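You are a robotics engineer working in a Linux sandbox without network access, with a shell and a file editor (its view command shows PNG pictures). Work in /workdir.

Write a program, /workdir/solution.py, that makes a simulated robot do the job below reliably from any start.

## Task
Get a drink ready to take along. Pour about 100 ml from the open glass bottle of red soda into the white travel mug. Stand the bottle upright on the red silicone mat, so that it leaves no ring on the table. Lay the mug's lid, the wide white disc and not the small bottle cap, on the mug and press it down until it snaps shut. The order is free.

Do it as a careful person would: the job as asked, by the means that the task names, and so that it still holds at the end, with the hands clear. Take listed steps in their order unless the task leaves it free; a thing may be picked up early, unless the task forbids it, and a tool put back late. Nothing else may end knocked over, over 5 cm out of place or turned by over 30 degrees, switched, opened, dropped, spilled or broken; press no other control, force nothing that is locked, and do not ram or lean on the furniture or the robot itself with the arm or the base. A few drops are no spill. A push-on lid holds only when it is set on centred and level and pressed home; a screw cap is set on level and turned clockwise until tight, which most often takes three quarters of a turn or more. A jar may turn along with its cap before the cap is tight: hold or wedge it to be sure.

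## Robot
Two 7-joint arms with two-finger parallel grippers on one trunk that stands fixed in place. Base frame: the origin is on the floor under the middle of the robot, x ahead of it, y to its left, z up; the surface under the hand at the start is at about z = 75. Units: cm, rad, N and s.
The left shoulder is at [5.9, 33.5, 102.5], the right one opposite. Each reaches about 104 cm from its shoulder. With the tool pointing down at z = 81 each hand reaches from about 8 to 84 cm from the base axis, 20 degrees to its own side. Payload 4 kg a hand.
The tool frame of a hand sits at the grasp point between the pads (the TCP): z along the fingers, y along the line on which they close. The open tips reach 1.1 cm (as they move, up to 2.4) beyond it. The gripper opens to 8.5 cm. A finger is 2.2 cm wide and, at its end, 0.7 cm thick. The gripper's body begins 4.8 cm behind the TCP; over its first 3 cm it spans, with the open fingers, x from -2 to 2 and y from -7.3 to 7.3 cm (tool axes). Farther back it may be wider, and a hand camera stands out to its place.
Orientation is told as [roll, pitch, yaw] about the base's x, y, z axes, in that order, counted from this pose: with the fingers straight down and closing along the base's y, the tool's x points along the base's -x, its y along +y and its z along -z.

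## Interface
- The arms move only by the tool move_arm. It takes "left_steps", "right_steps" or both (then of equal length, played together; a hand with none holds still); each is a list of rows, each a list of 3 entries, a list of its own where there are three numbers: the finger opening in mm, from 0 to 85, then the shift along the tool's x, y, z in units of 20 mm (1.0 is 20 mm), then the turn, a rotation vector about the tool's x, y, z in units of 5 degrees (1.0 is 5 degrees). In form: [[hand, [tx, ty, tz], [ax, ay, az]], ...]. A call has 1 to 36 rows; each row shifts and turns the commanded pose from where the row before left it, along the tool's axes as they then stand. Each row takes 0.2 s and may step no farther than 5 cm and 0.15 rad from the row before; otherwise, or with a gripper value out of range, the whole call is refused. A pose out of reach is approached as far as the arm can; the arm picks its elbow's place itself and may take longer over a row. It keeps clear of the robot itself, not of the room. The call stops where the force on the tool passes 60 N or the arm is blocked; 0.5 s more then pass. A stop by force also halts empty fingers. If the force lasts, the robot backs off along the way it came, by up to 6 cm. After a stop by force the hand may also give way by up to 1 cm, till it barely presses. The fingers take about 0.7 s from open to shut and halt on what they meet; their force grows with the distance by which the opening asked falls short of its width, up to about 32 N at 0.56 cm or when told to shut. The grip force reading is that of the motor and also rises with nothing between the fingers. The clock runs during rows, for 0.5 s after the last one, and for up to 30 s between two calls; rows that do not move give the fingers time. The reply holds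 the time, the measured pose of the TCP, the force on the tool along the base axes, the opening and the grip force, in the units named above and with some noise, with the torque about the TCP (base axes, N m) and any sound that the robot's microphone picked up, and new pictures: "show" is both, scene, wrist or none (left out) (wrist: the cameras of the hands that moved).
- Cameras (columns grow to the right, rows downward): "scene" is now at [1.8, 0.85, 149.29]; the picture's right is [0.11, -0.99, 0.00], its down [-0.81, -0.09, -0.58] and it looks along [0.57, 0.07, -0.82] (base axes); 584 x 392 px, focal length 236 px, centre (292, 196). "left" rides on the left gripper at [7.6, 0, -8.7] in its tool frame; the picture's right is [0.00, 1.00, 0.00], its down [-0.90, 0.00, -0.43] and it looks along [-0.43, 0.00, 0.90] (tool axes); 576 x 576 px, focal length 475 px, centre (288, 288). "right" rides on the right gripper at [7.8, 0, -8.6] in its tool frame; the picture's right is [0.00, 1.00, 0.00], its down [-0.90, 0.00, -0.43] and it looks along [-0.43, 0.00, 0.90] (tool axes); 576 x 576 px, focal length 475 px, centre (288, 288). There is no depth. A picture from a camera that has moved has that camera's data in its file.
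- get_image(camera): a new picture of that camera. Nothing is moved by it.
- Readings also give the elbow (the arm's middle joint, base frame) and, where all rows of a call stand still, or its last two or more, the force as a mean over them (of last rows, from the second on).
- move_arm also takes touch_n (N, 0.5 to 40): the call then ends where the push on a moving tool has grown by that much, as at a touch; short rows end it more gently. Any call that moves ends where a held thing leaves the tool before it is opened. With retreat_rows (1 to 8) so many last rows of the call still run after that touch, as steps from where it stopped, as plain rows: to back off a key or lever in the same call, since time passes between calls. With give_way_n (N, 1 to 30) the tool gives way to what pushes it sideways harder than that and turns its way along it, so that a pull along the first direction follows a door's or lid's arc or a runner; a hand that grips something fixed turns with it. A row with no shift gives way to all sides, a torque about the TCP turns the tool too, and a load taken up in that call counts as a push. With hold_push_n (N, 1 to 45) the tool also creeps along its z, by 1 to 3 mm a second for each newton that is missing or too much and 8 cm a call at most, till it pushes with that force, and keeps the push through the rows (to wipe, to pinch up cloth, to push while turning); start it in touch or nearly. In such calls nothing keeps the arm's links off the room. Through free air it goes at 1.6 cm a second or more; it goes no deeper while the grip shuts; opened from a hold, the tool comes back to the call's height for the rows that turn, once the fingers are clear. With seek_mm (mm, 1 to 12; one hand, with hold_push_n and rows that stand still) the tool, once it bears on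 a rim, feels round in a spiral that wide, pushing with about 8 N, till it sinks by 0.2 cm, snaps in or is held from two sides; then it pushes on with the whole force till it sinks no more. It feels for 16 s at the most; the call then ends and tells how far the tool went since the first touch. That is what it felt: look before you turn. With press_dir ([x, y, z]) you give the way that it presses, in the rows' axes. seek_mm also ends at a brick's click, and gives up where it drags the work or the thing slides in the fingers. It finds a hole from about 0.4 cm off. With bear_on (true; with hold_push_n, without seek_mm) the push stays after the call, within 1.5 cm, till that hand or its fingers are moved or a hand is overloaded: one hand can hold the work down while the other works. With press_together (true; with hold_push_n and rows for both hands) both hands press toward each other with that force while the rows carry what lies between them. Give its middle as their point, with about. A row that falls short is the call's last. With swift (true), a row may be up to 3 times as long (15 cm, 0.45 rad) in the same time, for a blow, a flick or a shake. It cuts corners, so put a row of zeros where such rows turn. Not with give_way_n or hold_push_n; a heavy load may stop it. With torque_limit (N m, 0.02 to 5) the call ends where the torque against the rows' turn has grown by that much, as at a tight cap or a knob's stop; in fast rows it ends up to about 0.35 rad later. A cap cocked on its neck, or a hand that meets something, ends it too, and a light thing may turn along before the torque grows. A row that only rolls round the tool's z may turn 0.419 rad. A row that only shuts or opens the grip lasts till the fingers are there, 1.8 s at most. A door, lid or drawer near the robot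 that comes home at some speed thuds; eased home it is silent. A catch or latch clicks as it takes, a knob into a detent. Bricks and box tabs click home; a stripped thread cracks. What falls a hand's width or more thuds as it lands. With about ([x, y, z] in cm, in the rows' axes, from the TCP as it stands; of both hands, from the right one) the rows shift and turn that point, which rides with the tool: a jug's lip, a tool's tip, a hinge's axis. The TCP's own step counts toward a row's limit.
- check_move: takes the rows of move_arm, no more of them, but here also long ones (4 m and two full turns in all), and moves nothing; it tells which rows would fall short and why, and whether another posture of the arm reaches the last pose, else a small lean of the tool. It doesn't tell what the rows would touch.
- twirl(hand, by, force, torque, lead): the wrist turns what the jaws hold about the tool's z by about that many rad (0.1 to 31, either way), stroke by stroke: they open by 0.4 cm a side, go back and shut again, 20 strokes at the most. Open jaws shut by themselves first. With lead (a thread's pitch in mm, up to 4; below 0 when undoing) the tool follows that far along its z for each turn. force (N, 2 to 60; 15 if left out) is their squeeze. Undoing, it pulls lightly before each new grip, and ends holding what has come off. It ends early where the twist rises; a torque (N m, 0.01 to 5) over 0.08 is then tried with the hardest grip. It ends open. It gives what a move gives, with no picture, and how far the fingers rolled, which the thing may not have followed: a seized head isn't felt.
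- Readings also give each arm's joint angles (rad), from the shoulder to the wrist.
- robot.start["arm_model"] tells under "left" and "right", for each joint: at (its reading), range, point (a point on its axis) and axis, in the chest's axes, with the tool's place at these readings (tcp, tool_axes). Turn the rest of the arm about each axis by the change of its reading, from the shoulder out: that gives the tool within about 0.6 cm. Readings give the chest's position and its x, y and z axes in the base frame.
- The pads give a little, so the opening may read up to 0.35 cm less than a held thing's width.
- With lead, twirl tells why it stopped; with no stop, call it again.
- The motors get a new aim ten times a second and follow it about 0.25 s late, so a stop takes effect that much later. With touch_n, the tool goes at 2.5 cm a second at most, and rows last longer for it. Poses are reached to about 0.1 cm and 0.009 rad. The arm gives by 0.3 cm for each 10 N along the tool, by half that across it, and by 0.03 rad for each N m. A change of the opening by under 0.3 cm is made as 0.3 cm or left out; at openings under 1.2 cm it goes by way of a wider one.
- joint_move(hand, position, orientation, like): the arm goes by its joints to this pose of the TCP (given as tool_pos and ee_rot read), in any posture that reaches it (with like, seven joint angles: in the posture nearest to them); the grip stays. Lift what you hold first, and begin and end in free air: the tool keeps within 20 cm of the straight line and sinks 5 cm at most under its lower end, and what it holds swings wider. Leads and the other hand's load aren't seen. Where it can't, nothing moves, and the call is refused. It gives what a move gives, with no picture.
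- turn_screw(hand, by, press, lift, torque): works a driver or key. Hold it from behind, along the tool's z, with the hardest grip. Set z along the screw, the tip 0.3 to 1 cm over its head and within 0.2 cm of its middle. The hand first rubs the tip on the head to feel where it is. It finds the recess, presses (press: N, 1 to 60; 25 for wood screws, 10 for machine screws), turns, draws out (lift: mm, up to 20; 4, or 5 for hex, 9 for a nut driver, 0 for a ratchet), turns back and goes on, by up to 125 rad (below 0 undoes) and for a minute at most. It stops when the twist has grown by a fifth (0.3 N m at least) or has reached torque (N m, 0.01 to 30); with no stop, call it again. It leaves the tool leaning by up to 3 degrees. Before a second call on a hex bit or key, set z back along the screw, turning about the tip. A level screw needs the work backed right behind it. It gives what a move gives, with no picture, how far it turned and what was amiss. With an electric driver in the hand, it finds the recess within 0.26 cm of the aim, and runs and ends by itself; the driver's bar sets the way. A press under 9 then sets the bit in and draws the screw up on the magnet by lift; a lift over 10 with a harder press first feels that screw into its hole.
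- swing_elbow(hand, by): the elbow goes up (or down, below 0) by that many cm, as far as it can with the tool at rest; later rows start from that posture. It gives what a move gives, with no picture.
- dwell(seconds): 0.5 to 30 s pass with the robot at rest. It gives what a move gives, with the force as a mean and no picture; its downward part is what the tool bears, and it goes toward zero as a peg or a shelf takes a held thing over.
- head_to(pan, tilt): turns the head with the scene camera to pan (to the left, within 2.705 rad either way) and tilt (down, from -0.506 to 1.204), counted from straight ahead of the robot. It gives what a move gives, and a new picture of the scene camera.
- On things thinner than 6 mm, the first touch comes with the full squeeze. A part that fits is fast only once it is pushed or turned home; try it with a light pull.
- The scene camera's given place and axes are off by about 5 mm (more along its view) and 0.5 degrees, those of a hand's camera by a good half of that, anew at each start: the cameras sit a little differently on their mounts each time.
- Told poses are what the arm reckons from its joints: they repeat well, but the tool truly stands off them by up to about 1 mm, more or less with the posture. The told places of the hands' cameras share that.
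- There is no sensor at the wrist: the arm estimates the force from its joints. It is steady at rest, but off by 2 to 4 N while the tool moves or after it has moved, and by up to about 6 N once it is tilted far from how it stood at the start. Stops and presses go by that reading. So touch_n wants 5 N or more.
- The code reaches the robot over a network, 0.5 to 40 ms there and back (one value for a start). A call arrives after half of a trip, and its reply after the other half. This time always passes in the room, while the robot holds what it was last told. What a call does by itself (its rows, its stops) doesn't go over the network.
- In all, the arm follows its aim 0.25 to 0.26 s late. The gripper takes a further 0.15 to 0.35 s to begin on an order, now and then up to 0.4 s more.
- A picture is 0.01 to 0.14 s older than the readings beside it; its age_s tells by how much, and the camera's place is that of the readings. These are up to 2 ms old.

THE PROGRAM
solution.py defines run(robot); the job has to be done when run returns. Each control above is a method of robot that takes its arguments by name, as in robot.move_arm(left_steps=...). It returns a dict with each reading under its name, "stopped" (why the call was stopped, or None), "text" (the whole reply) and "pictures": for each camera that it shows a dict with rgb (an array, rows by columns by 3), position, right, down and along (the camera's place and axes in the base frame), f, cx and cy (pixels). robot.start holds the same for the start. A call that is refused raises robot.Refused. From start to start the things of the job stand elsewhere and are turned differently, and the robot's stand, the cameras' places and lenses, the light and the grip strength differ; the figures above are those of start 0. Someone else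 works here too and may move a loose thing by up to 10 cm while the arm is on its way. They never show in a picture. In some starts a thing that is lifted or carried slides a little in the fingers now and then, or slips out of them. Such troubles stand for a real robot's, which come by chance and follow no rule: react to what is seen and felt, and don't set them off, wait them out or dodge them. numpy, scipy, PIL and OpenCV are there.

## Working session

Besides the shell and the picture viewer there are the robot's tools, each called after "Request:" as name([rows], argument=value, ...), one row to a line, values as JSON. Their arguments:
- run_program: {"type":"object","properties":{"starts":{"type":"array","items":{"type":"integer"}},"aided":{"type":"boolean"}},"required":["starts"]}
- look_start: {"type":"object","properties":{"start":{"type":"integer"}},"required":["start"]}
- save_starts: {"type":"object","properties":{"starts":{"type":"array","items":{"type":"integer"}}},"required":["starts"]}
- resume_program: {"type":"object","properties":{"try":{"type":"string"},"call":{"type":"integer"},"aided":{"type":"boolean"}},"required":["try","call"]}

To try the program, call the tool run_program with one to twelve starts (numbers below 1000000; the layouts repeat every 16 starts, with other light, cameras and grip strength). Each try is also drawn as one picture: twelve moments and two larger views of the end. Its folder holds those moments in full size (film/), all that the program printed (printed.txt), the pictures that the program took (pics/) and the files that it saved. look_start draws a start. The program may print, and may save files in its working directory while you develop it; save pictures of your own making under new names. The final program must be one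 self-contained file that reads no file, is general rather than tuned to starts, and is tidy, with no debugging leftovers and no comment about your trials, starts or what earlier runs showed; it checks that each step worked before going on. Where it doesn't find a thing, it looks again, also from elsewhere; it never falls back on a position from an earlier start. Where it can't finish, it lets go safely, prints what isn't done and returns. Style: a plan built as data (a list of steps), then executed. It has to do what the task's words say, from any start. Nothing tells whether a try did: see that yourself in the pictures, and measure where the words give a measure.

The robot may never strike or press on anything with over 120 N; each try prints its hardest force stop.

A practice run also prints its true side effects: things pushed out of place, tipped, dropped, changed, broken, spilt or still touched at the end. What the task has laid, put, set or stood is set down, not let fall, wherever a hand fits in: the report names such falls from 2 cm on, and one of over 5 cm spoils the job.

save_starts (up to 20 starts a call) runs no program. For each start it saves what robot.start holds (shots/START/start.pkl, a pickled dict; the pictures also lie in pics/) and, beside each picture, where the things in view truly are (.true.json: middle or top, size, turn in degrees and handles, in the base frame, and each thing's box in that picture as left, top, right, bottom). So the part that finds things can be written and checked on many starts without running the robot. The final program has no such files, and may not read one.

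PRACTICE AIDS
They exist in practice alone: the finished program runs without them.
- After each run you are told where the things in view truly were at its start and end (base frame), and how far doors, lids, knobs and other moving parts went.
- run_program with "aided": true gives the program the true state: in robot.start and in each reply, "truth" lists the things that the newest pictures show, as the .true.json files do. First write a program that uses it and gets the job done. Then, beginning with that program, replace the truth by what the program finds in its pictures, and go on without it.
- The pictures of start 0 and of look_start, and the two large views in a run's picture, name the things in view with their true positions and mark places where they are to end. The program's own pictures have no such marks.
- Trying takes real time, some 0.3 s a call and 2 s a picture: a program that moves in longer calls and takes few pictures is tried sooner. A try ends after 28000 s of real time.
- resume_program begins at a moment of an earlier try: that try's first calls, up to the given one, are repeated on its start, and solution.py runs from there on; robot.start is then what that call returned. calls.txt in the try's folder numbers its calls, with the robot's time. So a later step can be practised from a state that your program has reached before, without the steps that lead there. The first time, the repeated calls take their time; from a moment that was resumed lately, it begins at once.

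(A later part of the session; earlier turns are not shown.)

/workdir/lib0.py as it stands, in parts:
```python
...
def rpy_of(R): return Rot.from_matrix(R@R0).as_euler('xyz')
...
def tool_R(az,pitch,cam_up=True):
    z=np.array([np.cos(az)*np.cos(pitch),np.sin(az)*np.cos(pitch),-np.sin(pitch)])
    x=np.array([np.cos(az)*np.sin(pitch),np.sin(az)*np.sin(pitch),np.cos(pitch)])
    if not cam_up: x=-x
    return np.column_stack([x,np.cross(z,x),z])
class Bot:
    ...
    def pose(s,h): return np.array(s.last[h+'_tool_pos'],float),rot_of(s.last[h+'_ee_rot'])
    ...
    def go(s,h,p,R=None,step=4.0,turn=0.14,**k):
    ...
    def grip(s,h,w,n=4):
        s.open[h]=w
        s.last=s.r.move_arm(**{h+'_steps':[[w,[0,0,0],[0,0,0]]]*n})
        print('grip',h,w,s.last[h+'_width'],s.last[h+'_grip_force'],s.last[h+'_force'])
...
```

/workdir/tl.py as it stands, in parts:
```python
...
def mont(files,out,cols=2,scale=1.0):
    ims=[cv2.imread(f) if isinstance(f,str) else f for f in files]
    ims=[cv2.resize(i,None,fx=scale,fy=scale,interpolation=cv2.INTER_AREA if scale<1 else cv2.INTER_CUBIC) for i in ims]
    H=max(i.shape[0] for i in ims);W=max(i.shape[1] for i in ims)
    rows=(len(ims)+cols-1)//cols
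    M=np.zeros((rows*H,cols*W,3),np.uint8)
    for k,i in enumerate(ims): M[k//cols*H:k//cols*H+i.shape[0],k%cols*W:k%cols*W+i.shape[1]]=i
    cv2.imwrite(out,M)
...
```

```bash
cd /workdir; grep -v "^\[{\|^{" runs/003_start1/printed.txt | grep -v "^left_\|^right_\|^chest\|^clock\|^$\|^truth" | sed 's/ el \[[^]]*\]//' | cut -c1-200 | awk '!/^go left/ || NR<45 || NR>135' | cut -c1-170; ls runs/003_start1/pics/*.png | xargs -n1 basename | tr '\n' ' '
```

```text
solution.py:66: UserWarning: Gimbal lock detected. Setting third angle to zero since it is not possible to uniquely determine all angles.
  jm('left',[45,42,104],tool_R(D(-90),0),[-0.6,0.8,0.1,1.6,2.3,-1.7,-0.5])
jm left [44.94, 42.03, 103.97] [-0.923, 0.969, -0.225, 1.429, 2.295, -1.976, -0.677] [-1.6, -4.2, 0.4] None 16.1
jm right [36.06, -35.99, 114.0] [-0.073, -0.03, 0.028, 1.587, 0.003, 1.585, -2.515] [0.7, 0.5, -0.3] None 31.2
head pan, tilt: [0.002, 0.899]
go right [ 64.8  -2.1 109.3] err [-0.   -0.15  0.12] 0.003 F [-1.5, -0.5, -0.5] q [0.269, 0.534, -0.178, 1.127, -0.171, 1.021, -2.602] None t 36.1
go right [ 68.    1.8 100.6] err [ 0.06  0.13 -0.02] 0.002 F [-1.9, -0.1, 0.1] q [0.337, 0.691, -0.152, 1.129, -0.166, 0.859, -2.609] None t 38.0
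go right [70.5  4.9 93.7] err [-0.01  0.    0.06] 0.002 F [-2.5, -0.7, 0.4] q [0.368, 0.833, -0.157, 1.082, -0.143, 0.759, -2.625] None t 39.9
dwell [-2.3, -0.4, 0.5] [0.09, -0.35, -0.1] 8.5 41.5
grip right 0 3.08 42.9 [-2.5, -0.6, 0.3]
go right [70.5  4.9 95.7] err [-0.03  0.06  0.2 ] 0.004 F [-2.5, 0.2, 2.4] q [0.375, 0.813, -0.148, 1.051, -0.143, 0.806, -2.635] None t 44.9
dwell [-2.6, 0.0, 2.3] [0.21, -0.29, -0.07] 2.69 46.5
go right [ 70.5   4.9 108.7] err [ 0.06 -0.02 -0.37] 0.006 F [-1.5, 0.3, -2.9] q [0.403, 0.773, -0.105, 0.723, -0.145, 1.171, -2.695] None t 49.1
go right [ 48.   30.  108.7] err [-0.14 -0.05 -0.05] 0.006 F [-2.4, -0.4, -4.0] q [0.834, 0.799, -0.187, 0.672, -0.072, 1.189, -2.726] None t 52.2
dwell [-2.1, -0.5, -4.2] [0.1, -0.42, -0.24] 2.69 53.7
go right [48.  30.  95.6] err [-0.03  0.07  0.66] 0.006 F [-0.8, 0.8, 3.7] q [0.798, 0.838, -0.227, 1.004, -0.054, 0.82, -2.686] None t 55.5
go right [48.  30.  93.1] err [-0.02  0.05  3.17] 0.008 F [-1.6, -1.3, 0.4] q [0.801, 0.841, -0.222, 0.991, -0.058, 0.838, -2.686] stopped in row 4 (right hand): the forc
right joints allow a turn about the tool's z of: [0.698, -6.283]
head pan, tilt: [0.002, 0.899]
stopped in row 4 (right hand): the force on the tool changed by as much as was asked; the commanded pose now lies on the row's line, as far along as the tool got
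grip right 85 8.5 0.2 [-2.6, -1.3, 1.1]
go right [ 46.6  24.2 104.5] err [-0.    0.02  0.03] 0.003 F [-2.3, -1.1, 1.3] q [0.733, 0.651, -0.236, 1.089, -0.094, 0.937, -2.655] None t 60.6
go right [ 40 -30 114] err [ 0.05 -0.04  0.14] 0.006 F [-1.2, -0.8, -0.4] q [0.122, 0.063, 0.047, 1.489, -0.005, 1.588, -2.166] None t 63.9
go left [48.  46.  89.9] err [ 0.    0.03 -0.04] 0.0 F [-1.5, -5.4, -1.4] q [-0.953, 1.328, -0.314, 1.133, 2.435, -1.92, -0.674] None t 65.5
go left [47.9 38.3 83.9] err [ 0.   -0.04  0.04] 0.0 F [-1.9, -3.7, 0.8] q [-0.888, 1.384, -0.325, 1.311, 2.435, -1.705, -0.536] None t 66.7
go left [47.9 30.3 83.9] err [-0.06 -0.04 -0.03] 0.001 F [-2.5, -3.4, 0.4] q [-0.819, 1.351, -0.367, 1.51, 2.372, -1.517, -0.457] None t 68.4
dwell [-2.1, -3.5, 0.4] [0.16, -0.12, 0.37] 8.5 69.9
grip left 0 6.05 42.5 [-1.7, -3.8, -0.3]
go left [47.9 30.3 85.9] err [ 0.06 -0.05 -0.02] 0.0 F [-4.6, -3.6, -5.0] q [-0.82, 1.307, -0.372, 1.534, 2.358, -1.524, -0.473] None t 73.2
dwell [-4.6, -3.6, -5.0] [0.1, -0.15, 0.57] 6.05 74.7
go left [47.9 30.3 92.9] err [-0.04  0.02 -0.04] 0.001 F [-1.3, -3.2, -3.9] q [-0.843, 1.159, -0.407, 1.604, 2.325, -1.557, -0.548] None t 76.1
go left [42.7 -7.2 92.9] err [ 0.05 -0.07 -0.1 ] 0.001 F [-3.1, -3.5, -5.7] q [-0.279, 1.248, -0.759, 2.035, 1.525, -0.859, 0.054] None t 80.0
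go right [ 54.   -7.  103.8] err [ 0.11 -0.14  0.13] 0.003 F [-1.1, -0.2, -0.3] q [0.415, 0.595, -0.15, 1.059, 0.084, 1.492, -2.119] None t 82.9
go left [42.7 -7.2 89.8] err [-0.08 -0.02  0.04] 0.004 F [-2.3, -4.7, -4.6] q [-0.279, 1.332, -0.744, 2.007, 1.56, -0.852, -0.782] None t 86.4
go left [42.1 -7.2 89.4] err [-0.09 -0.03 -0.  ] 0.009 F [-2.7, -3.0, -4.9] q [-0.281, 1.339, -0.744, 2.032, 1.525, -0.843, -0.812] None t 87.6
theta 55 , tilt: [0.002, 0.899]
dwell [-2.7, -3.0, -4.9] [-0.08, -0.14, 0.36] 5.98 89.1
dwell [-2.7, -3.0, -4.9] [-0.08, -0.15, 0.35] 5.98 91.7
go left [41.8 -7.2 89.1] err [ 0.01 -0.02 -0.02] 0.003 F [-2.7, -3.1, -4.2] q [-0.279, 1.354, -0.74, 2.026, 1.541, -0.848, -0.869] None t 92.6
theta 58 , tilt: [0.002, 0.899]
dwell [-2.6, -3.1, -4.2] [0.05, -0.07, 0.43] 5.98 94.2
dwell [-2.6, -3.0, -4.3] [0.05, -0.09, 0.45] 5.98 96.7
go left [41.5 -7.2 88.8] err [-0.04 -0.03  0.  ] 0.002 F [-1.3, -3.8, -2.6] q [-0.279, 1.363, -0.738, 2.032, 1.536, -0.848, -0.904] None t 97.7
theta 61 , tilt: [0.002, 0.899]
dwell [-1.3, -3.8, -2.6] [0.32, -0.02, 0.39] 5.98 99.2
dwell [-1.3, -3.8, -2.6] [0.3, -0.03, 0.39] 5.98 101.7
theta 64 , tilt: [0.002, 0.899]
dwell [-1.0, -2.7, -4.5] [0.0, -0.11, 0.24] 5.98 104.2
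dwell [-1.1, -2.7, -4.5] [0.03, -0.13, 0.23] 5.98 106.7
theta 67 , tilt: [0.002, 0.899]
dwell [-1.3, -3.7, -3.9] [0.04, -0.2, 0.31] 5.98 109.2
dwell [-1.3, -3.7, -3.8] [0.06, -0.19, 0.3] 5.98 111.7
theta 70 , tilt: [0.002, 0.899]
dwell [-2.0, -5.8, -5.8] [-0.12, -0.2, 0.28] 5.98 114.2
dwell [-2.0, -5.7, -5.8] [-0.11, -0.21, 0.26] 5.98 116.8
theta 73 , tilt: [0.002, 0.899]
dwell [-2.0, -3.6, -3.1] [0.15, -0.22, 0.34] 5.98 119.2
dwell [-2.0, -3.7, -3.1] [0.16, -0.22, 0.34] 5.98 121.8
theta 76 , tilt: [0.002, 0.899]
dwell [-0.7, -4.0, -5.4] [-0.05, -0.14, 0.14] 5.98 124.2
dwell [-0.7, -4.1, -5.4] [-0.03, -0.12, 0.14] 5.98 126.8
theta 79 , tilt: [0.002, 0.899]
dwell [-1.0, -3.7, -3.7] [0.24, -0.18, 0.08] 5.98 129.3
dwell [-1.1, -3.8, -3.8] [0.24, -0.17, 0.08] 5.98 131.8
theta 82 , tilt: [0.002, 0.899]
dwell [-3.2, -3.4, -5.4] [-0.1, -0.24, 0.56] 5.98 134.3
dwell [-3.2, -3.4, -5.5] [-0.11, -0.24, 0.54] 5.98 136.9
theta 85 , tilt: [0.002, 0.899]
dwell [-2.3, -4.4, -4.1] [0.21, -0.13, 0.39] 5.98 139.3
dwell [-2.2, -4.4, -3.9] [0.22, -0.14, 0.38] 5.98 141.9
theta 88 , tilt: [0.002, 0.899]
dwell [-0.6, -2.2, -4.5] [-0.15, -0.15, 0.08] 5.98 144.4
dwell [-0.6, -2.3, -4.3] [-0.16, -0.15, 0.08] 5.98 146.9
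theta 91 , tilt: [0.002, 0.899]
dwell [-0.8, -4.6, -3.5] [-0.03, -0.14, 0.07] 5.98 149.4
dwell [-0.9, -4.6, -3.3] [-0.03, -0.14, 0.08] 5.98 152.0
go right [ 40 -30 114] err [-0.03  0.15 -0.11] 0.004 F [-1.4, -0.9, -0.4] q [0.124, 0.061, 0.042, 1.497, -0.005, 1.581, -2.176] None t 161.9
grip left 85 8.5 0.1 [-0.7, -3.1, 1.4]
go right [42.  5. 91.] err [0.05 0.07 0.01] 0.005 F [-2.3, 0.3, -0.3] q [0.714, 0.637, -0.169, 1.421, 0.119, 1.096, -2.649] None t 177.8
go right [42.  5. 79.] err [-0.09 -0.07 -0.05] 0.007 F [-1.5, 0.9, -0.6] q [0.714, 0.799, -0.155, 1.56, 0.148, 0.791, -2.674] None t 179.3
go right [42.   5.  75.5] err [ 0.02 -0.04  0.58] 0.002 F [-2.0, 0.2, 0.2] q [0.724, 0.85, -0.138, 1.571, 0.148, 0.73, -2.674] stopped in row 14 (right hand): the force o
go right [42.   5.  76.8] err [ 0.02 -0.03 -0.03] 0.002 F [-0.2, 0.2, -2.3] q [0.721, 0.838, -0.14, 1.569, 0.145, 0.744, -2.669] None t 183.5
grip right 0 7.0 42.4 [-0.4, -0.2, 0.2]
go right [42.  5. 95.] err [-0.08  0.03  0.03] 0.002 F [-1.1, -1.1, 0.3] q [0.705, 0.59, -0.175, 1.368, 0.098, 1.189, -2.634] None t 186.8
go right [54.  -7.2 93. ] err [ 0.06  0.   -0.02] 0.002 F [-1.2, -0.6, -0.9] q [0.412, 0.656, -0.133, 1.311, 0.08, 1.178, -2.297] None t 189.1
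go right [54.  -7.2 90.5] err [-0.13 -0.01  0.06] 0.002 F [-1.4, -1.4, -0.2] q [0.4, 0.679, -0.155, 1.354, 0.101, 1.114, -2.314] None t 190.0
go right [54.  -7.2 87. ] err [0.04 0.03 2.1 ] 0.003 F [-2.0, -0.7, 1.3] q [0.405, 0.698, -0.148, 1.37, 0.103, 1.077, -2.314] stopped in row 10 (right hand): the force on
right joints allow a turn about the tool's z of: [1.571, -6.109]
head pan, tilt: [0.002, 0.899]
stopped in row 10 (right hand): the force on the tool changed by as much as was asked; the commanded pose now lies on the row's line, as far along as the tool got
grip right 85 8.5 0.0 [-1.4, -0.5, 0.5]
go right [54.  -7.2 95. ] err [-0.04  0.02 -0.05] 0.0 F [-2.1, 1.2, 0.5] q [0.41, 0.637, -0.143, 1.281, 0.086, 1.225, -2.3] None t 195.3
grip right 0 0.0 34.5 [-1.9, 0.9, 0.3]
go right [54.  -7.2 92. ] err [ 0.03 -0.04  0.01] 0.002 F [-0.6, -0.7, -1.0] q [0.412, 0.663, -0.136, 1.332, 0.087, 1.148, -2.3] None t 198.4
go right [54.  -7.2 88. ] err [ 0.01 -0.01  3.02] 0.0 F [-0.8, -0.7, 2.1] q [0.414, 0.674, -0.131, 1.347, 0.087, 1.122, -2.302] stopped in row 8 (right hand): the force o
right joints allow a turn about the tool's z of: [1.396, -6.109]
head pan, tilt: [0.002, 0.899]
stopped in row 8 (right hand): the force on the tool changed by as much as was asked; the commanded pose now lies on the row's line, as far along as the tool got
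right joints allow a turn about the tool's z of: [1.571, -6.109]
head pan, tilt: [0.002, 0.899]
heard: snap
go right [ 54.   -7.2 100. ] err [ 0.05 -0.23 -2.31] 0.016 F [-0.4, -0.4, 1.0] q [0.421, 0.614, -0.115, 1.227, 0.063, 1.302, -2.281] None t 206.0
000_left.png 000_right.png 000_scene.png 005_scene.png 007_right.png 010_right.png 013_right.png 016_right.png 019_right.png 024_right.png 025_scene.png 030_right.png 035_left.png 037_left.png 042_left.png 045_left.png 047_scene.png 051_right.png 053_right.png 054_scene.png 059_right.png 064_right.png 068_right.png 073_right.png 078_right.png 083_right.png 087_right.png 092_right.png 093_left.png 094_scene.png 098_right.png 103_right.png 108_right.png 109_left.png 110_scene.png 114_right.png 119_right.png 124_right.png 127_right.png 131_left.png 136_left.png 140_right.png 142_right.png 146_right.png 148_right.png 151_right.png 153_right.png 155_right.png 158_right.png 165_right.png 
```

```bash
cd /workdir; python3 -c "
from tl import *
P='runs/003_start1/pics/'
mont([P+n+'.png' for n in ('007_right','010_right','013_right','016_right','019_right','024_right','035_left','037_left','042_left','045_left','093_left','131_left')],'pics/a.png',4,0.7)
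mont([P+n+'_right.png' for n in ('051','053','078','083','087','092','098','103','108','114','119','127')],'pics/b.png',4,0.7)"
```

```text
(no output)
```

View /workdir/pics/a.png

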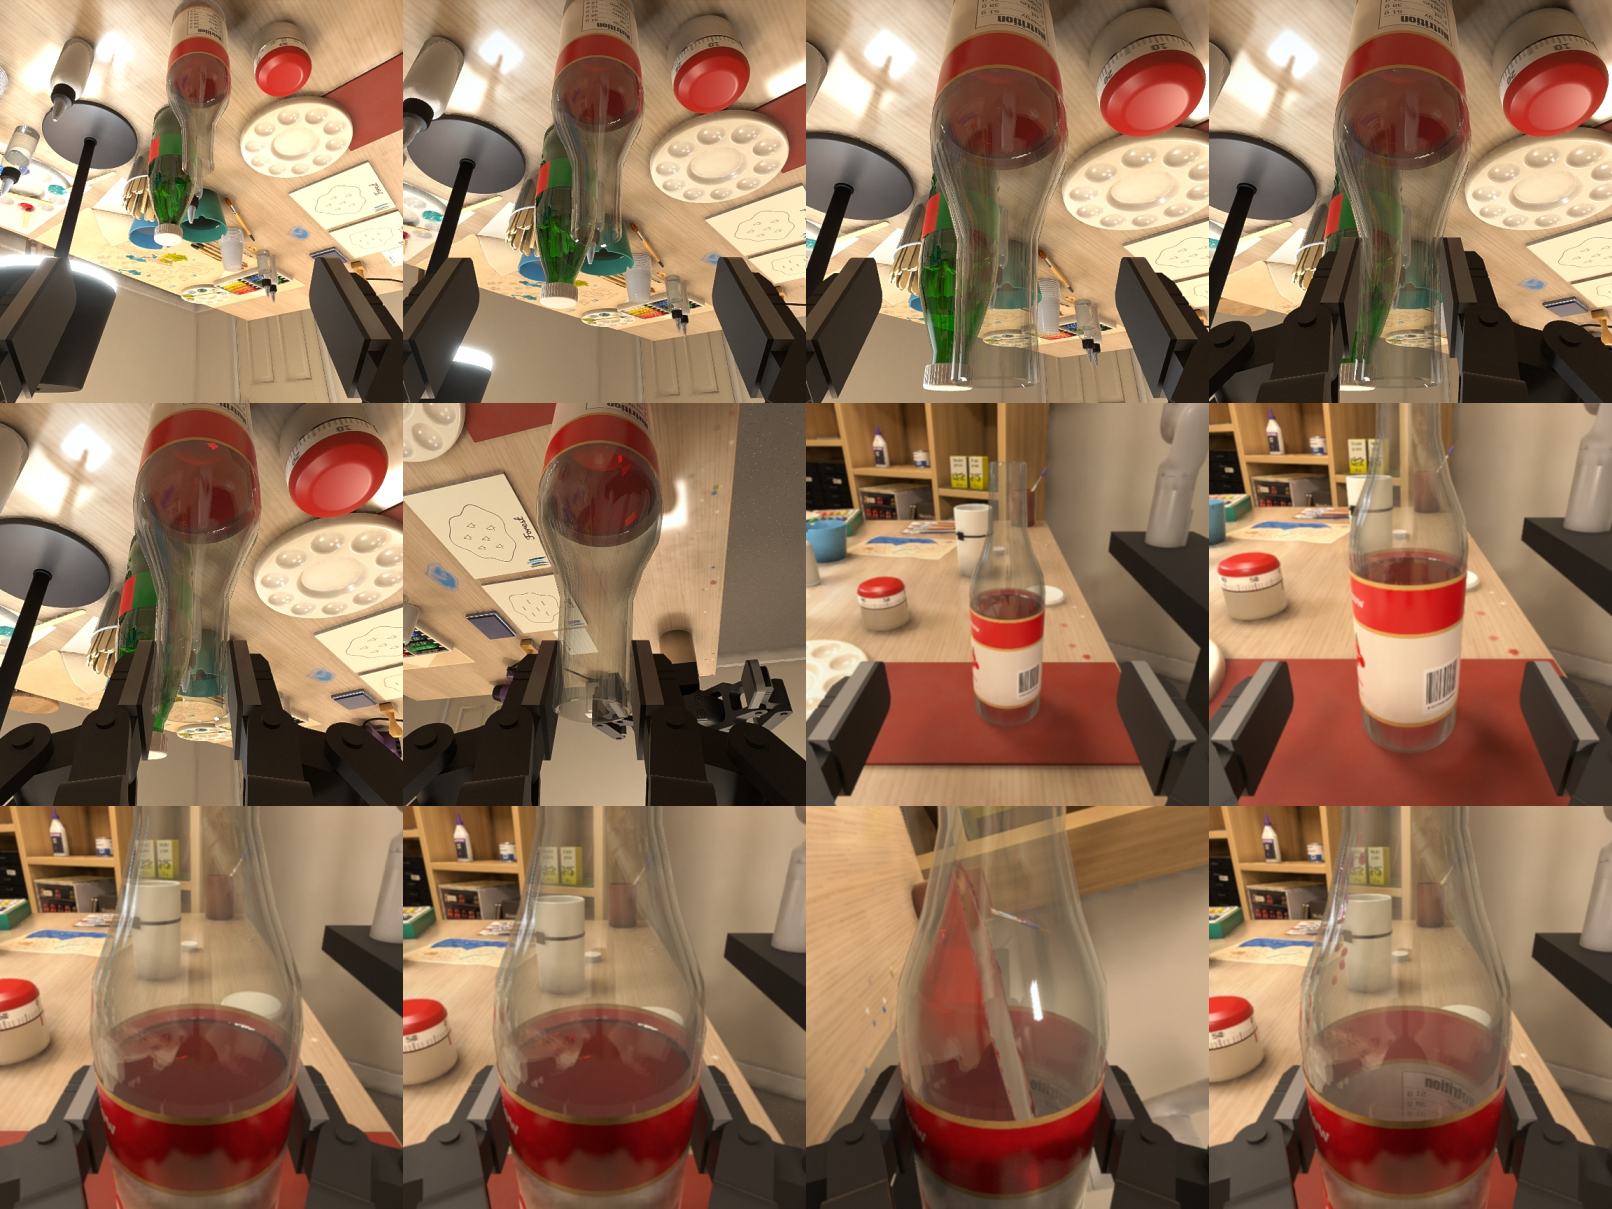

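View /workdir/pics/b.png

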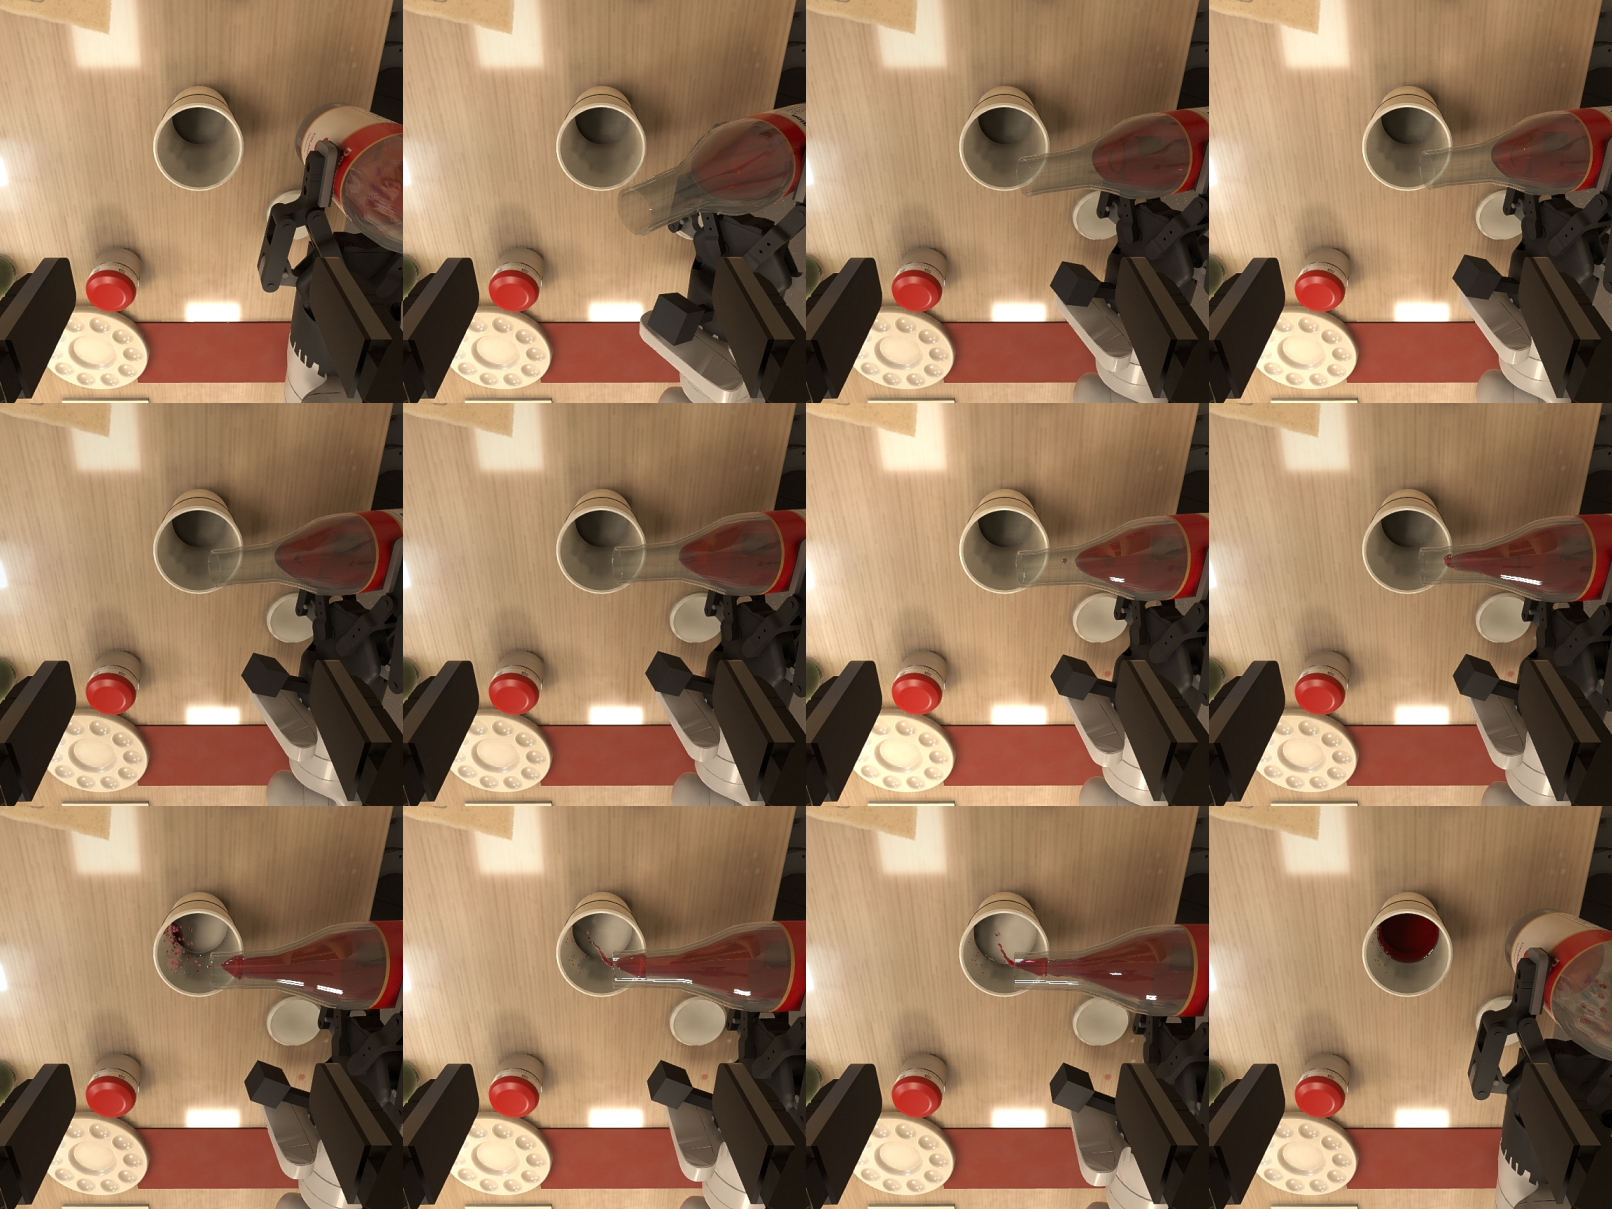

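```bash
cd /workdir; python3 -c "
from tl import *
P='runs/003_start1/pics/'
mont([cv2.imread(P+n+'_right.png')[110:290,200:400] for n in ('098','103','108','114','119','124','127')]+[cv2.resize(cv2.imread(P+'109_left.png'),(180,180))],'pics/b.png',4,2.2)"; grep -n "" runs/003_start1/calls.txt | sed -n 88,118p | cut -d: -f2 | tr '\n' ';'; python3 - <<'E'
import json
for n in ('098','103','108','114','119','124','127'):
    print(n,open(f'/workdir/runs/003_start1/pics/{n}_right.json').read()[:60])
E
```

```text
88 137.8 s move_arm;89 139.3 s dwell;90 141.9 s dwell;91 141.9 s get_image;92 141.9 s get_image;93 142.0 s get_image;94 142.9 s move_arm;95 144.4 s dwell;96 146.9 s dwell;97 147.0 s get_image;98 147.9 s move_arm;99 149.4 s dwell;100 152.0 s dwell;101 152.0 s get_image;102 153.1 s move_arm;103 154.3 s move_arm;104 155.4 s move_arm;105 156.5 s move_arm;106 156.6 s get_image;107 159.0 s move_arm;108 159.0 s get_image;109 161.9 s move_arm;110 165.2 s move_arm;111 166.5 s move_arm;112 166.6 s get_image;113 168.9 s move_arm;114 170.6 s move_arm;115 172.5 s move_arm;116 172.6 s get_image;117 175.1 s move_arm;118 177.8 s move_arm;098 {"position": [54.14, -14.83, 112.64], "right": [-1.0, 0.0018
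103 {"position": [54.14, -14.83, 112.64], "right": [-1.0, 0.0019
108 {"position": [54.14, -14.83, 112.64], "right": [-1.0, 0.0019
114 {"position": [54.14, -14.83, 112.64], "right": [-1.0, 0.0019
119 {"position": [54.14, -14.83, 112.64], "right": [-1.0, 0.0018
124 {"position": [54.14, -14.83, 112.64], "right": [-1.0, 0.0018
127 {"position": [54.14, -14.83, 112.64], "right": [-1.0, 0.0019
```

View /workdir/pics/b.png

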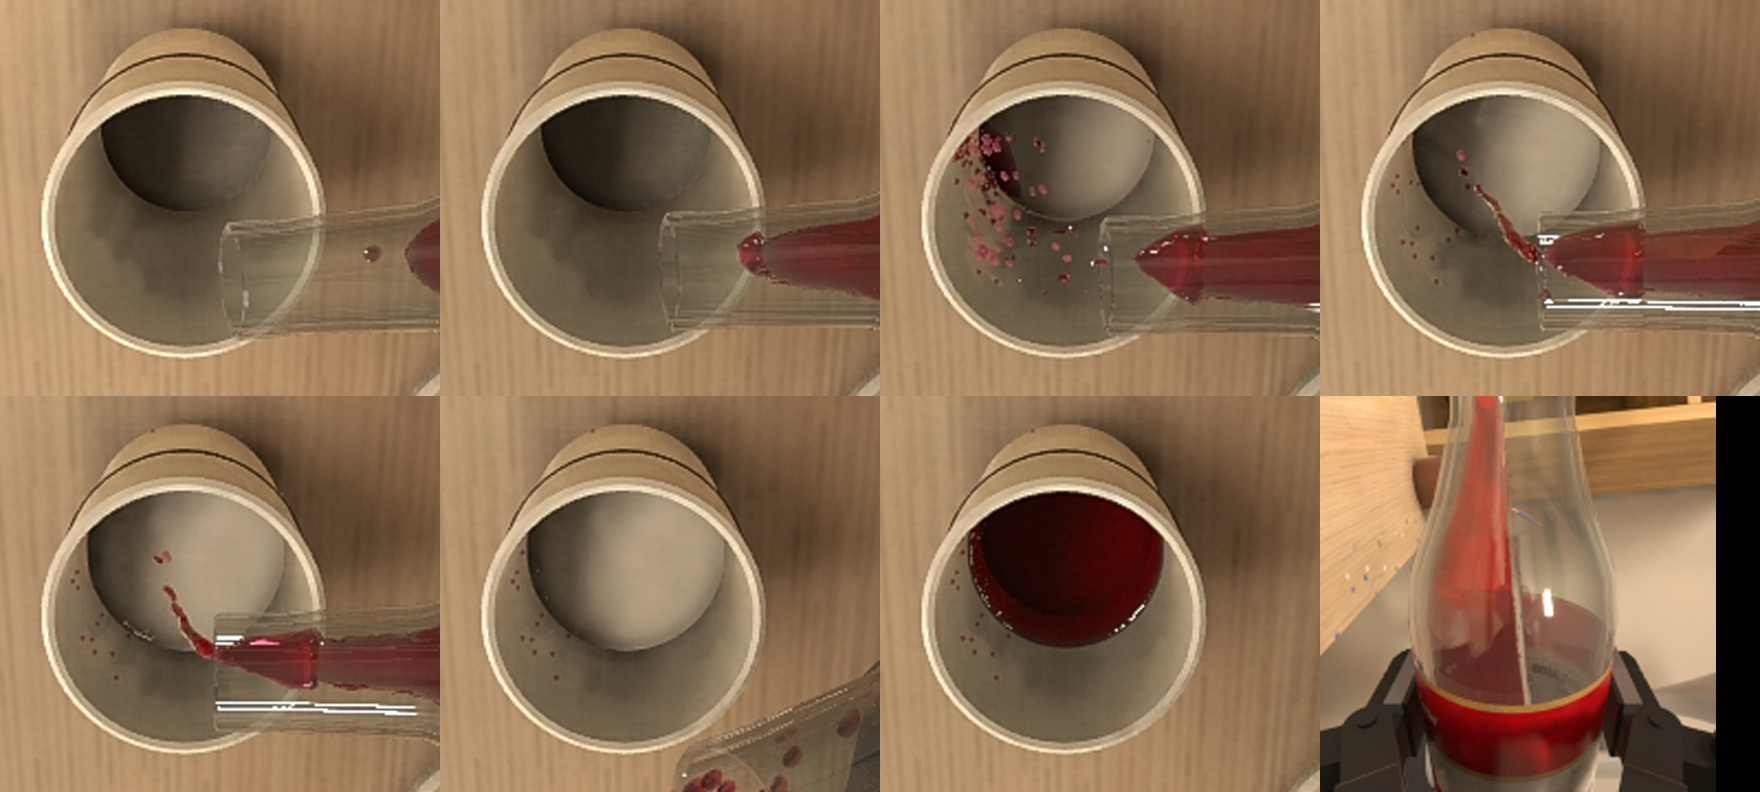

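```bash
cd /workdir; cat >> lib0.py <<'E'
import warnings; warnings.filterwarnings('ignore')
import builtins
_log=open('log.txt','w')
def print(*a): builtins.print(*a,file=_log,flush=True)
E
cat > e3.py <<'E'
D=np.radians
S=np.array([5.9,-33.5,102.5])
def run(robot):
    b=Bot(robot); T={}
    def upd(r):
        for t in r.get('truth') or []: T[t['name']]=t
        return r
    def pic(c): return upd(b.pic(c))
    def c(n): return np.array(T[n]['centre'])
    def rel(h,n,tag):
        upd(b.last); t=T[n]
        print('REL',tag,n,np.round(c(n)-b.pose(h)[0],2),'tilt',t['tilt'],'w',b.last[h+'_width'],b.last[h+'_grip_force'],'t',b.last['clock'],b.last['stopped'] or '',[l for l in b.last['text'].split('\n') if 'heard' in l])
    upd(robot.start)
    def jm(h,p,R,like):
        b.last=robot.joint_move(hand=h,position=list(p),orientation=list(rpy_of(R)),like=like)
        print('jm',h,b.last[h+'_tool_pos'],b.last[h+'_joint angles'],b.last[h+'_force'],b.last['stopped'],b.last['clock'])
    jm('left',[42,46,106],tool_R(D(-70),0),[-0.7,0.7,0.0,1.9,2.1,-1.5,-0.5])
    jm('right',[36,-36,114],tool_R(D(30),D(90),False),[0,0.1,0,1.5,0,1.5,-2.5])
    r=upd(robot.head_to(pan=0.0,tilt=0.9))
    BN='cranberry soda bottle'
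    B=c(BN); M=c('white travel mug'); mat=c('silicone iron rest')
    azr=lambda p:np.arctan2(p[1]-S[1],p[0]-S[0])+D(20)
    wd=lambda p,R:np.linalg.norm(p-31*R[:,2]-S)
    place=mat[:2]+[-2,0]; zg=94.9
    W=[np.r_[B[:2],zg],np.r_[B[:2]-[3,0],zg+14.5],np.r_[place,zg+14.5],np.r_[place,zg+.4]]
    for pitch in (70,60,50,40,35):
        if max(wd(p,tool_R(azr(p),D(pitch),False)) for p in W)<70.5: break
    Rs=[tool_R(azr(p),D(pitch),False) for p in W]
    b.go('right',W[0]-Rs[0][:,2]*18,Rs[0]); pic('right')
    b.go('right',W[0]-Rs[0][:,2]*8,Rs[0]); pic('right')
    B=c(BN); W[0][:2]=B[:2]; W[1][:2]=B[:2]-[3,0]
    b.go('right',W[0],Rs[0],step=1.5); pic('right'); rel('right',BN,'open')
    b.grip('right',0); rel('right',BN,'shut')
    for dz in (1,2,4,8):
        b.go('right',W[0]+[0,0,dz],step=0.7); rel('right',BN,'up%d'%dz)
    b.go('right',W[1],step=2.5); rel('right',BN,'top'); b.go('right',W[2],Rs[2],step=3); rel('right',BN,'over'); pic('right')
    b.go('right',W[3]+[0,0,4],step=2.5); rel('right',BN,'low')
    b.go('right',W[3]-[0,0,1],step=0.25,touch_n=8); rel('right',BN,'down')
    b.grip('right',85); rel('right',BN,'free')
    b.go('right',W[3]-Rs[3][:,2]*12); 
    b.go('right',[40,-30,114],tool_R(D(60),D(90),False))
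    RL=tool_R(D(-75),0); hg=8.5
    G=np.r_[place,75.4+hg]
    b.go('left',G-RL[:,2]*14+[0,0,5],RL); pic('left')
    G[:2]=c(BN)[:2]
    b.go('left',G-RL[:,2]*8,RL); pic('left')
    b.go('left',G,step=1.5); b.grip('left',0); pic('left'); rel('left',BN,'shut')
    for dz in (2,5,9):
        b.go('left',G+[0,0,dz],step=0.7); rel('left',BN,'up%d'%dz)
    M=c('white travel mug')
    b.go('left',np.r_[M[0]-11,M[1],G[2]+9],tool_R(D(-90),0),step=3); rel('left',BN,'mug'); pic('left')
    b.go('left',G+[0,0,9],RL,step=3); rel('left',BN,'back'); b.go('left',G+[0,0,3],step=2); rel('left',BN,'low')
    b.go('left',G-[0,0,1],step=0.25,touch_n=8); rel('left',BN,'down'); b.grip('left',85)
    b.go('left',G-RL[:,2]*10,step=2); b.go('left',[42,46,106],tool_R(D(-70),0))
    L=np.r_[mat[:2]+[-8,-25],75]; LN='mug lid'
    RD=tool_R(D(80),D(90),False)
    b.go('right',L+[0,0,20],RD); pic('right')
    L[:2]=c(LN)[:2]
    b.go('right',L+[0,0,15],RD); b.go('right',L+[0,0,4],RD); pic('right')
    b.go('right',L+[0,0,1.75],step=0.7); b.grip('right',0); pic('right'); rel('right',LN,'shut')
    for dz in (4,10,20):
        b.go('right',L+[0,0,dz]); rel('right',LN,'up')
    b.go('right',L+[10,-10,20]); rel('right',LN,'side'); b.go('right',L+[0,0,20]); rel('right',LN,'back'); pic('right')
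    b.go('right',L+[0,0,1.9]); b.grip('right',85); b.go('right',L+[0,0,15])
E
cat lib0.py e3.py > solution.py
```

```text
(no output)
```

Request:
run_program(starts=[0,2,3,4,5,6], aided=true)

```text
start 0: the program ran to its end; ended at 90 s after 57 calls; force stops 0; side effects: none; picture: runs/004_start0/film.png
truly, at the start (base frame, cm): cranberry soda bottle middle [92.3, -12.3, 85.6], turned 168.0 degrees; white travel mug middle [56.2, 13.7, 81.3], turned -76.0 degrees; silicone iron rest middle [55.0, 25.0, 75.2], turned 180.0 degrees; used flat brush middle [45.5, -56.0, 84.6], turned 180.0 degrees; used round brush middle [46.0, -55.1, 84.1], turned -180.0 degrees; used filbert brush middle [46.2, -57.0, 83.6], turned 180.0 degrees; brown brush pot middle [48.0, -56.0, 80.2], turned 180.0 degrees; model grass packet middle [63.5, -83.0, 88.5], turned 137.0 degrees; model grass packet middle [70.6, -86.9, 88.5], turned 155.0 degrees; narrow brown brush middle [73.6, -56.8, 75.4], turned -1.0 degrees; orange-spotted paper towel middle [73.5, -53.5, 75.0], its own corners [[83.1, -45.5, 75.0], [63.1, -46.6, 75.0], [63.9, -61.5, 75.0], [83.9, -60.5, 75.0]], 100% lying open; green mounting board middle [61.6, -92.6, 82.7], turned 151.0 degrees; medium brown brush middle [74.6, -52.9, 75.5], turned -1.0 degrees
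truly, at the end (base frame, cm): cranberry soda bottle middle [53.0, 24.9, 86.0], turned -154.0 degrees; white travel mug middle [56.2, 13.7, 81.3], turned -76.0 degrees; silicone iron rest middle [55.0, 25.0, 75.2], turned 180.0 degrees; mug lid middle [46.9, 0.1, 75.5], turned 179.0 degrees; dial middle [70.0, 8.0, 79.8], turned to 0.0 degrees (shut 0.0, open 355.0); kitchen timer middle [70.0, 8.0, 76.7], turned -90.0 degrees; bottle cap middle [55.0, -25.0, 75.6], turned 180.0 degrees; spare palette middle [75.5, 23.5, 75.8], turned 180.0 degrees; green soda bottle middle [87.3, 8.6, 84.9], turned 170.0 degrees; white squeeze bottle middle [88.9, -6.8, 79.4], turned 180.0 degrees
truly, parts that move: dial turns from 0 (shut) to 355 (open) degrees: 0 at the start, 0 to 0 on the way, 0 at the end

start 2: the program ran to its end; ended at 105 s after 57 calls; force stops 0; side effects: none; picture: runs/004_start2/film.png
truly, at the start (base frame, cm): cranberry soda bottle middle [64.1, -26.6, 85.6], turned -168.0 degrees; white travel mug middle [48.3, -25.0, 81.3], turned -32.0 degrees; silicone iron rest middle [45.0, 15.0, 75.2], turned 180.0 degrees; bottle cap middle [45.0, -35.0, 75.6], turned -180.0 degrees; mug lid middle [37.0, -10.0, 75.5], turned 180.0 degrees; dial middle [60.0, -2.0, 79.8], turned to 0.0 degrees (shut 0.0, open 355.0); used round brush middle [36.0, -65.1, 84.1], turned -180.0 degrees; kitchen timer middle [60.0, -2.0, 76.7], turned -90.0 degrees; bottle cap middle [77.3, -1.4, 94.5], turned 170.0 degrees
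truly, at the end (base frame, cm): cranberry soda bottle middle [43.0, 14.7, 86.0], turned -122.0 degrees; white travel mug middle [48.3, -25.0, 81.3], turned -32.0 degrees; silicone iron rest middle [45.0, 15.0, 75.2], turned 180.0 degrees; mug lid middle [37.0, -10.1, 75.5], turned 180.0 degrees; dial middle [60.0, -2.0, 79.8], turned to 0.0 degrees (shut 0.0, open 355.0); kitchen timer middle [60.0, -2.0, 76.7], turned -90.0 degrees; bottle cap middle [45.0, -35.0, 75.6], turned -180.0 degrees; spare palette middle [65.5, 13.5, 75.8], turned 180.0 degrees; stoneware jar middle [40.0, 75.0, 80.2], turned -180.0 degrees; lake practice board middle [65.5, 55.0, 75.3], turned -90.0 degrees; forest practice board middle [65.5, 35.0, 75.3], turned -90.0 degrees; bottle cap middle [77.3, -1.4, 94.5], turned 170.0 degrees; green soda bottle middle [77.3, -1.4, 84.9], turned 170.0 degrees
truly, parts that move: dial turns from 0 (shut) to 355 (open) degrees: 0 at the start, 0 to 0 on the way, 0 at the end

start 3: the program ran to its end; ended at 106 s after 57 calls; force stops 0; side effects: none; picture: runs/004_start3/film.png
truly, at the start (base frame, cm): cranberry soda bottle middle [55.5, -6.4, 85.6], turned -169.0 degrees; white travel mug middle [41.4, -3.1, 81.3], turned -104.0 degrees; silicone iron rest middle [40.0, 30.0, 75.2], turned 180.0 degrees; bottle cap middle [72.3, 13.6, 94.5], turned 170.0 degrees; dial middle [55.0, 13.0, 79.8], turned to 0.0 degrees (shut 0.0, open 355.0); bottle cap middle [40.0, -20.0, 75.6], turned 180.0 degrees; kitchen timer middle [55.0, 13.0, 76.7], turned -90.0 degrees; mug lid middle [32.0, 5.0, 75.5], turned 180.0 degrees; spare palette middle [60.5, 28.5, 75.8], turned 180.0 degrees
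truly, at the end (base frame, cm): cranberry soda bottle middle [38.2, 30.2, 86.0], turned -150.0 degrees; white travel mug middle [41.4, -3.1, 81.3], turned -104.0 degrees; silicone iron rest middle [40.0, 30.0, 75.2], turned 180.0 degrees; mug lid middle [32.1, 5.0, 75.5], turned 179.0 degrees; bottle cap middle [40.0, -20.0, 75.6], turned 180.0 degrees; forest practice board middle [60.5, 50.0, 75.3], turned -90.0 degrees; spare palette middle [60.5, 28.5, 75.8], turned 180.0 degrees; bottle cap middle [72.3, 13.6, 94.5], turned 170.0 degrees; lake practice board middle [60.5, 70.0, 75.3], turned -90.0 degrees
truly, parts that move: dial turns from 0 (shut) to 355 (open) degrees: 0 at the start, 0 to 0 on the way, 0 at the end; lamp button slides from 0 (shut) to 2 (open) mm: -0 at the start, -0 to -0 on the way, -0 at the end

start 4: the program ran to its end; ended at 105 s after 57 calls; force stops 0; side effects: none; picture: runs/004_start4/film.png
truly, at the start (base frame, cm): cranberry soda bottle middle [62.5, -13.8, 85.6], turned 52.0 degrees; white travel mug middle [68.4, -2.9, 81.3], turned -81.0 degrees; silicone iron rest middle [45.0, 20.0, 75.2], turned 180.0 degrees; bottle cap middle [45.0, -30.0, 75.6], turned 180.0 degrees; mug lid middle [37.0, -5.0, 75.5], turned 180.0 degrees; dial middle [60.0, 3.0, 79.8], turned to 0.0 degrees (shut 0.0, open 355.0)
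truly, at the end (base frame, cm): cranberry soda bottle middle [43.3, 19.7, 86.0], turned 89.0 degrees; white travel mug middle [68.4, -2.9, 81.3], turned -81.0 degrees; silicone iron rest middle [45.0, 20.0, 75.2], turned 180.0 degrees; mug lid middle [37.0, -5.0, 75.5], turned 180.0 degrees; dial middle [60.0, 3.0, 79.8], turned to 0.0 degrees (shut 0.0, open 355.0); kitchen timer middle [60.0, 3.0, 76.7], turned -90.0 degrees; bottle cap middle [45.0, -30.0, 75.6], turned 180.0 degrees; forest practice board middle [65.5, 40.0, 75.3], turned -90.0 degrees; spare palette middle [65.5, 18.5, 75.8], turned 180.0 degrees; lake practice board middle [65.5, 60.0, 75.3], turned -90.0 degrees; bottle cap middle [77.3, 3.6, 94.5], turned 170.0 degrees; green soda bottle middle [77.3, 3.6, 84.9], turned 170.0 degrees; stoneware jar middle [40.0, 80.0, 80.2], turned 180.0 degrees
truly, parts that move: dial turns from 0 (shut) to 355 (open) degrees: 0 at the start, 0 to 0 on the way, 0 at the end

start 5: the program ran to its end; ended at 102 s after 57 calls; force stops 1, the hardest at 60 N; side effects: none; picture: runs/004_start5/film.png
truly, at the start (base frame, cm): cranberry soda bottle middle [75.5, -10.9, 85.6], turned -131.0 degrees; white travel mug middle [53.8, -13.0, 81.3], turned 101.0 degrees; silicone iron rest middle [50.0, 15.0, 75.2], turned 180.0 degrees; mug lid middle [42.0, -10.0, 75.5], turned 180.0 degrees; bottle cap middle [50.0, -35.0, 75.6], turned 180.0 degrees
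truly, at the end (base frame, cm): cranberry soda bottle middle [48.1, 14.7, 86.0], turned -90.0 degrees; white travel mug middle [53.8, -13.0, 81.3], turned 101.0 degrees; silicone iron rest middle [50.0, 15.0, 75.2], turned 180.0 degrees; mug lid middle [42.0, -9.9, 75.5], turned 179.0 degrees; dial middle [65.0, -2.0, 79.8], turned to 0.0 degrees (shut 0.0, open 355.0); kitchen timer middle [65.0, -2.0, 76.7], turned -90.0 degrees; bottle cap middle [50.0, -35.0, 75.6], turned 180.0 degrees; stoneware jar middle [45.0, 75.0, 80.2], turned 180.0 degrees; spare palette middle [70.5, 13.5, 75.8], turned 180.0 degrees; bottle cap middle [82.3, -1.4, 94.5], turned 170.0 degrees; green soda bottle middle [82.3, -1.4, 84.9], turned 170.0 degrees; lake practice board middle [70.5, 55.0, 75.3], turned -90.0 degrees; forest practice board middle [70.5, 35.0, 75.3], turned -90.0 degrees
truly, parts that move: dial turns from 0 (shut) to 355 (open) degrees: 0 at the start, 0 to 0 on the way, 0 at the end

start 6: the program ran to its end; ended at 90 s after 57 calls; force stops 0; side effects: none; picture: runs/004_start6/film.png
truly, at the start (base frame, cm): cranberry soda bottle middle [70.7, -9.9, 85.6], turned -135.0 degrees; white travel mug middle [42.7, 5.0, 81.3], turned 108.0 degrees; silicone iron rest middle [45.0, 20.0, 75.2], turned 180.0 degrees; used round brush middle [36.0, -60.1, 84.1], turned -180.0 degrees; used flat brush middle [35.5, -61.0, 84.6], turned 180.0 degrees; used filbert brush middle [36.2, -62.0, 83.6], turned 180.0 degrees; brown brush pot middle [38.0, -61.0, 80.2], turned 180.0 degrees
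truly, at the end (base frame, cm): cranberry soda bottle middle [43.1, 19.5, 86.0], turned -91.0 degrees; white travel mug middle [42.7, 5.0, 81.3], turned 108.0 degrees; silicone iron rest middle [45.0, 20.0, 75.2], turned 180.0 degrees; mug lid middle [42.0, -9.9, 75.5], turned 176.0 degrees; dial middle [60.0, 3.0, 79.8], turned to 0.0 degrees (shut 0.0, open 355.0); kitchen timer middle [60.0, 3.0, 76.7], turned -90.0 degrees; bottle cap middle [45.0, -30.0, 75.6], turned 180.0 degrees; forest practice board middle [65.5, 40.0, 75.3], turned -90.0 degrees; spare palette middle [65.5, 18.5, 75.8], turned 180.0 degrees; lake practice board middle [65.5, 60.0, 75.3], turned -90.0 degrees; bottle cap middle [77.3, 3.6, 94.5], turned 170.0 degrees; green soda bottle middle [77.3, 3.6, 84.9], turned 170.0 degrees; stoneware jar middle [40.0, 80.0, 80.2], turned 180.0 degrees
truly, parts that move: dial turns from 0 (shut) to 355 (open) degrees: 0 at the start, 0 to 0 on the way, 0 at the end
```

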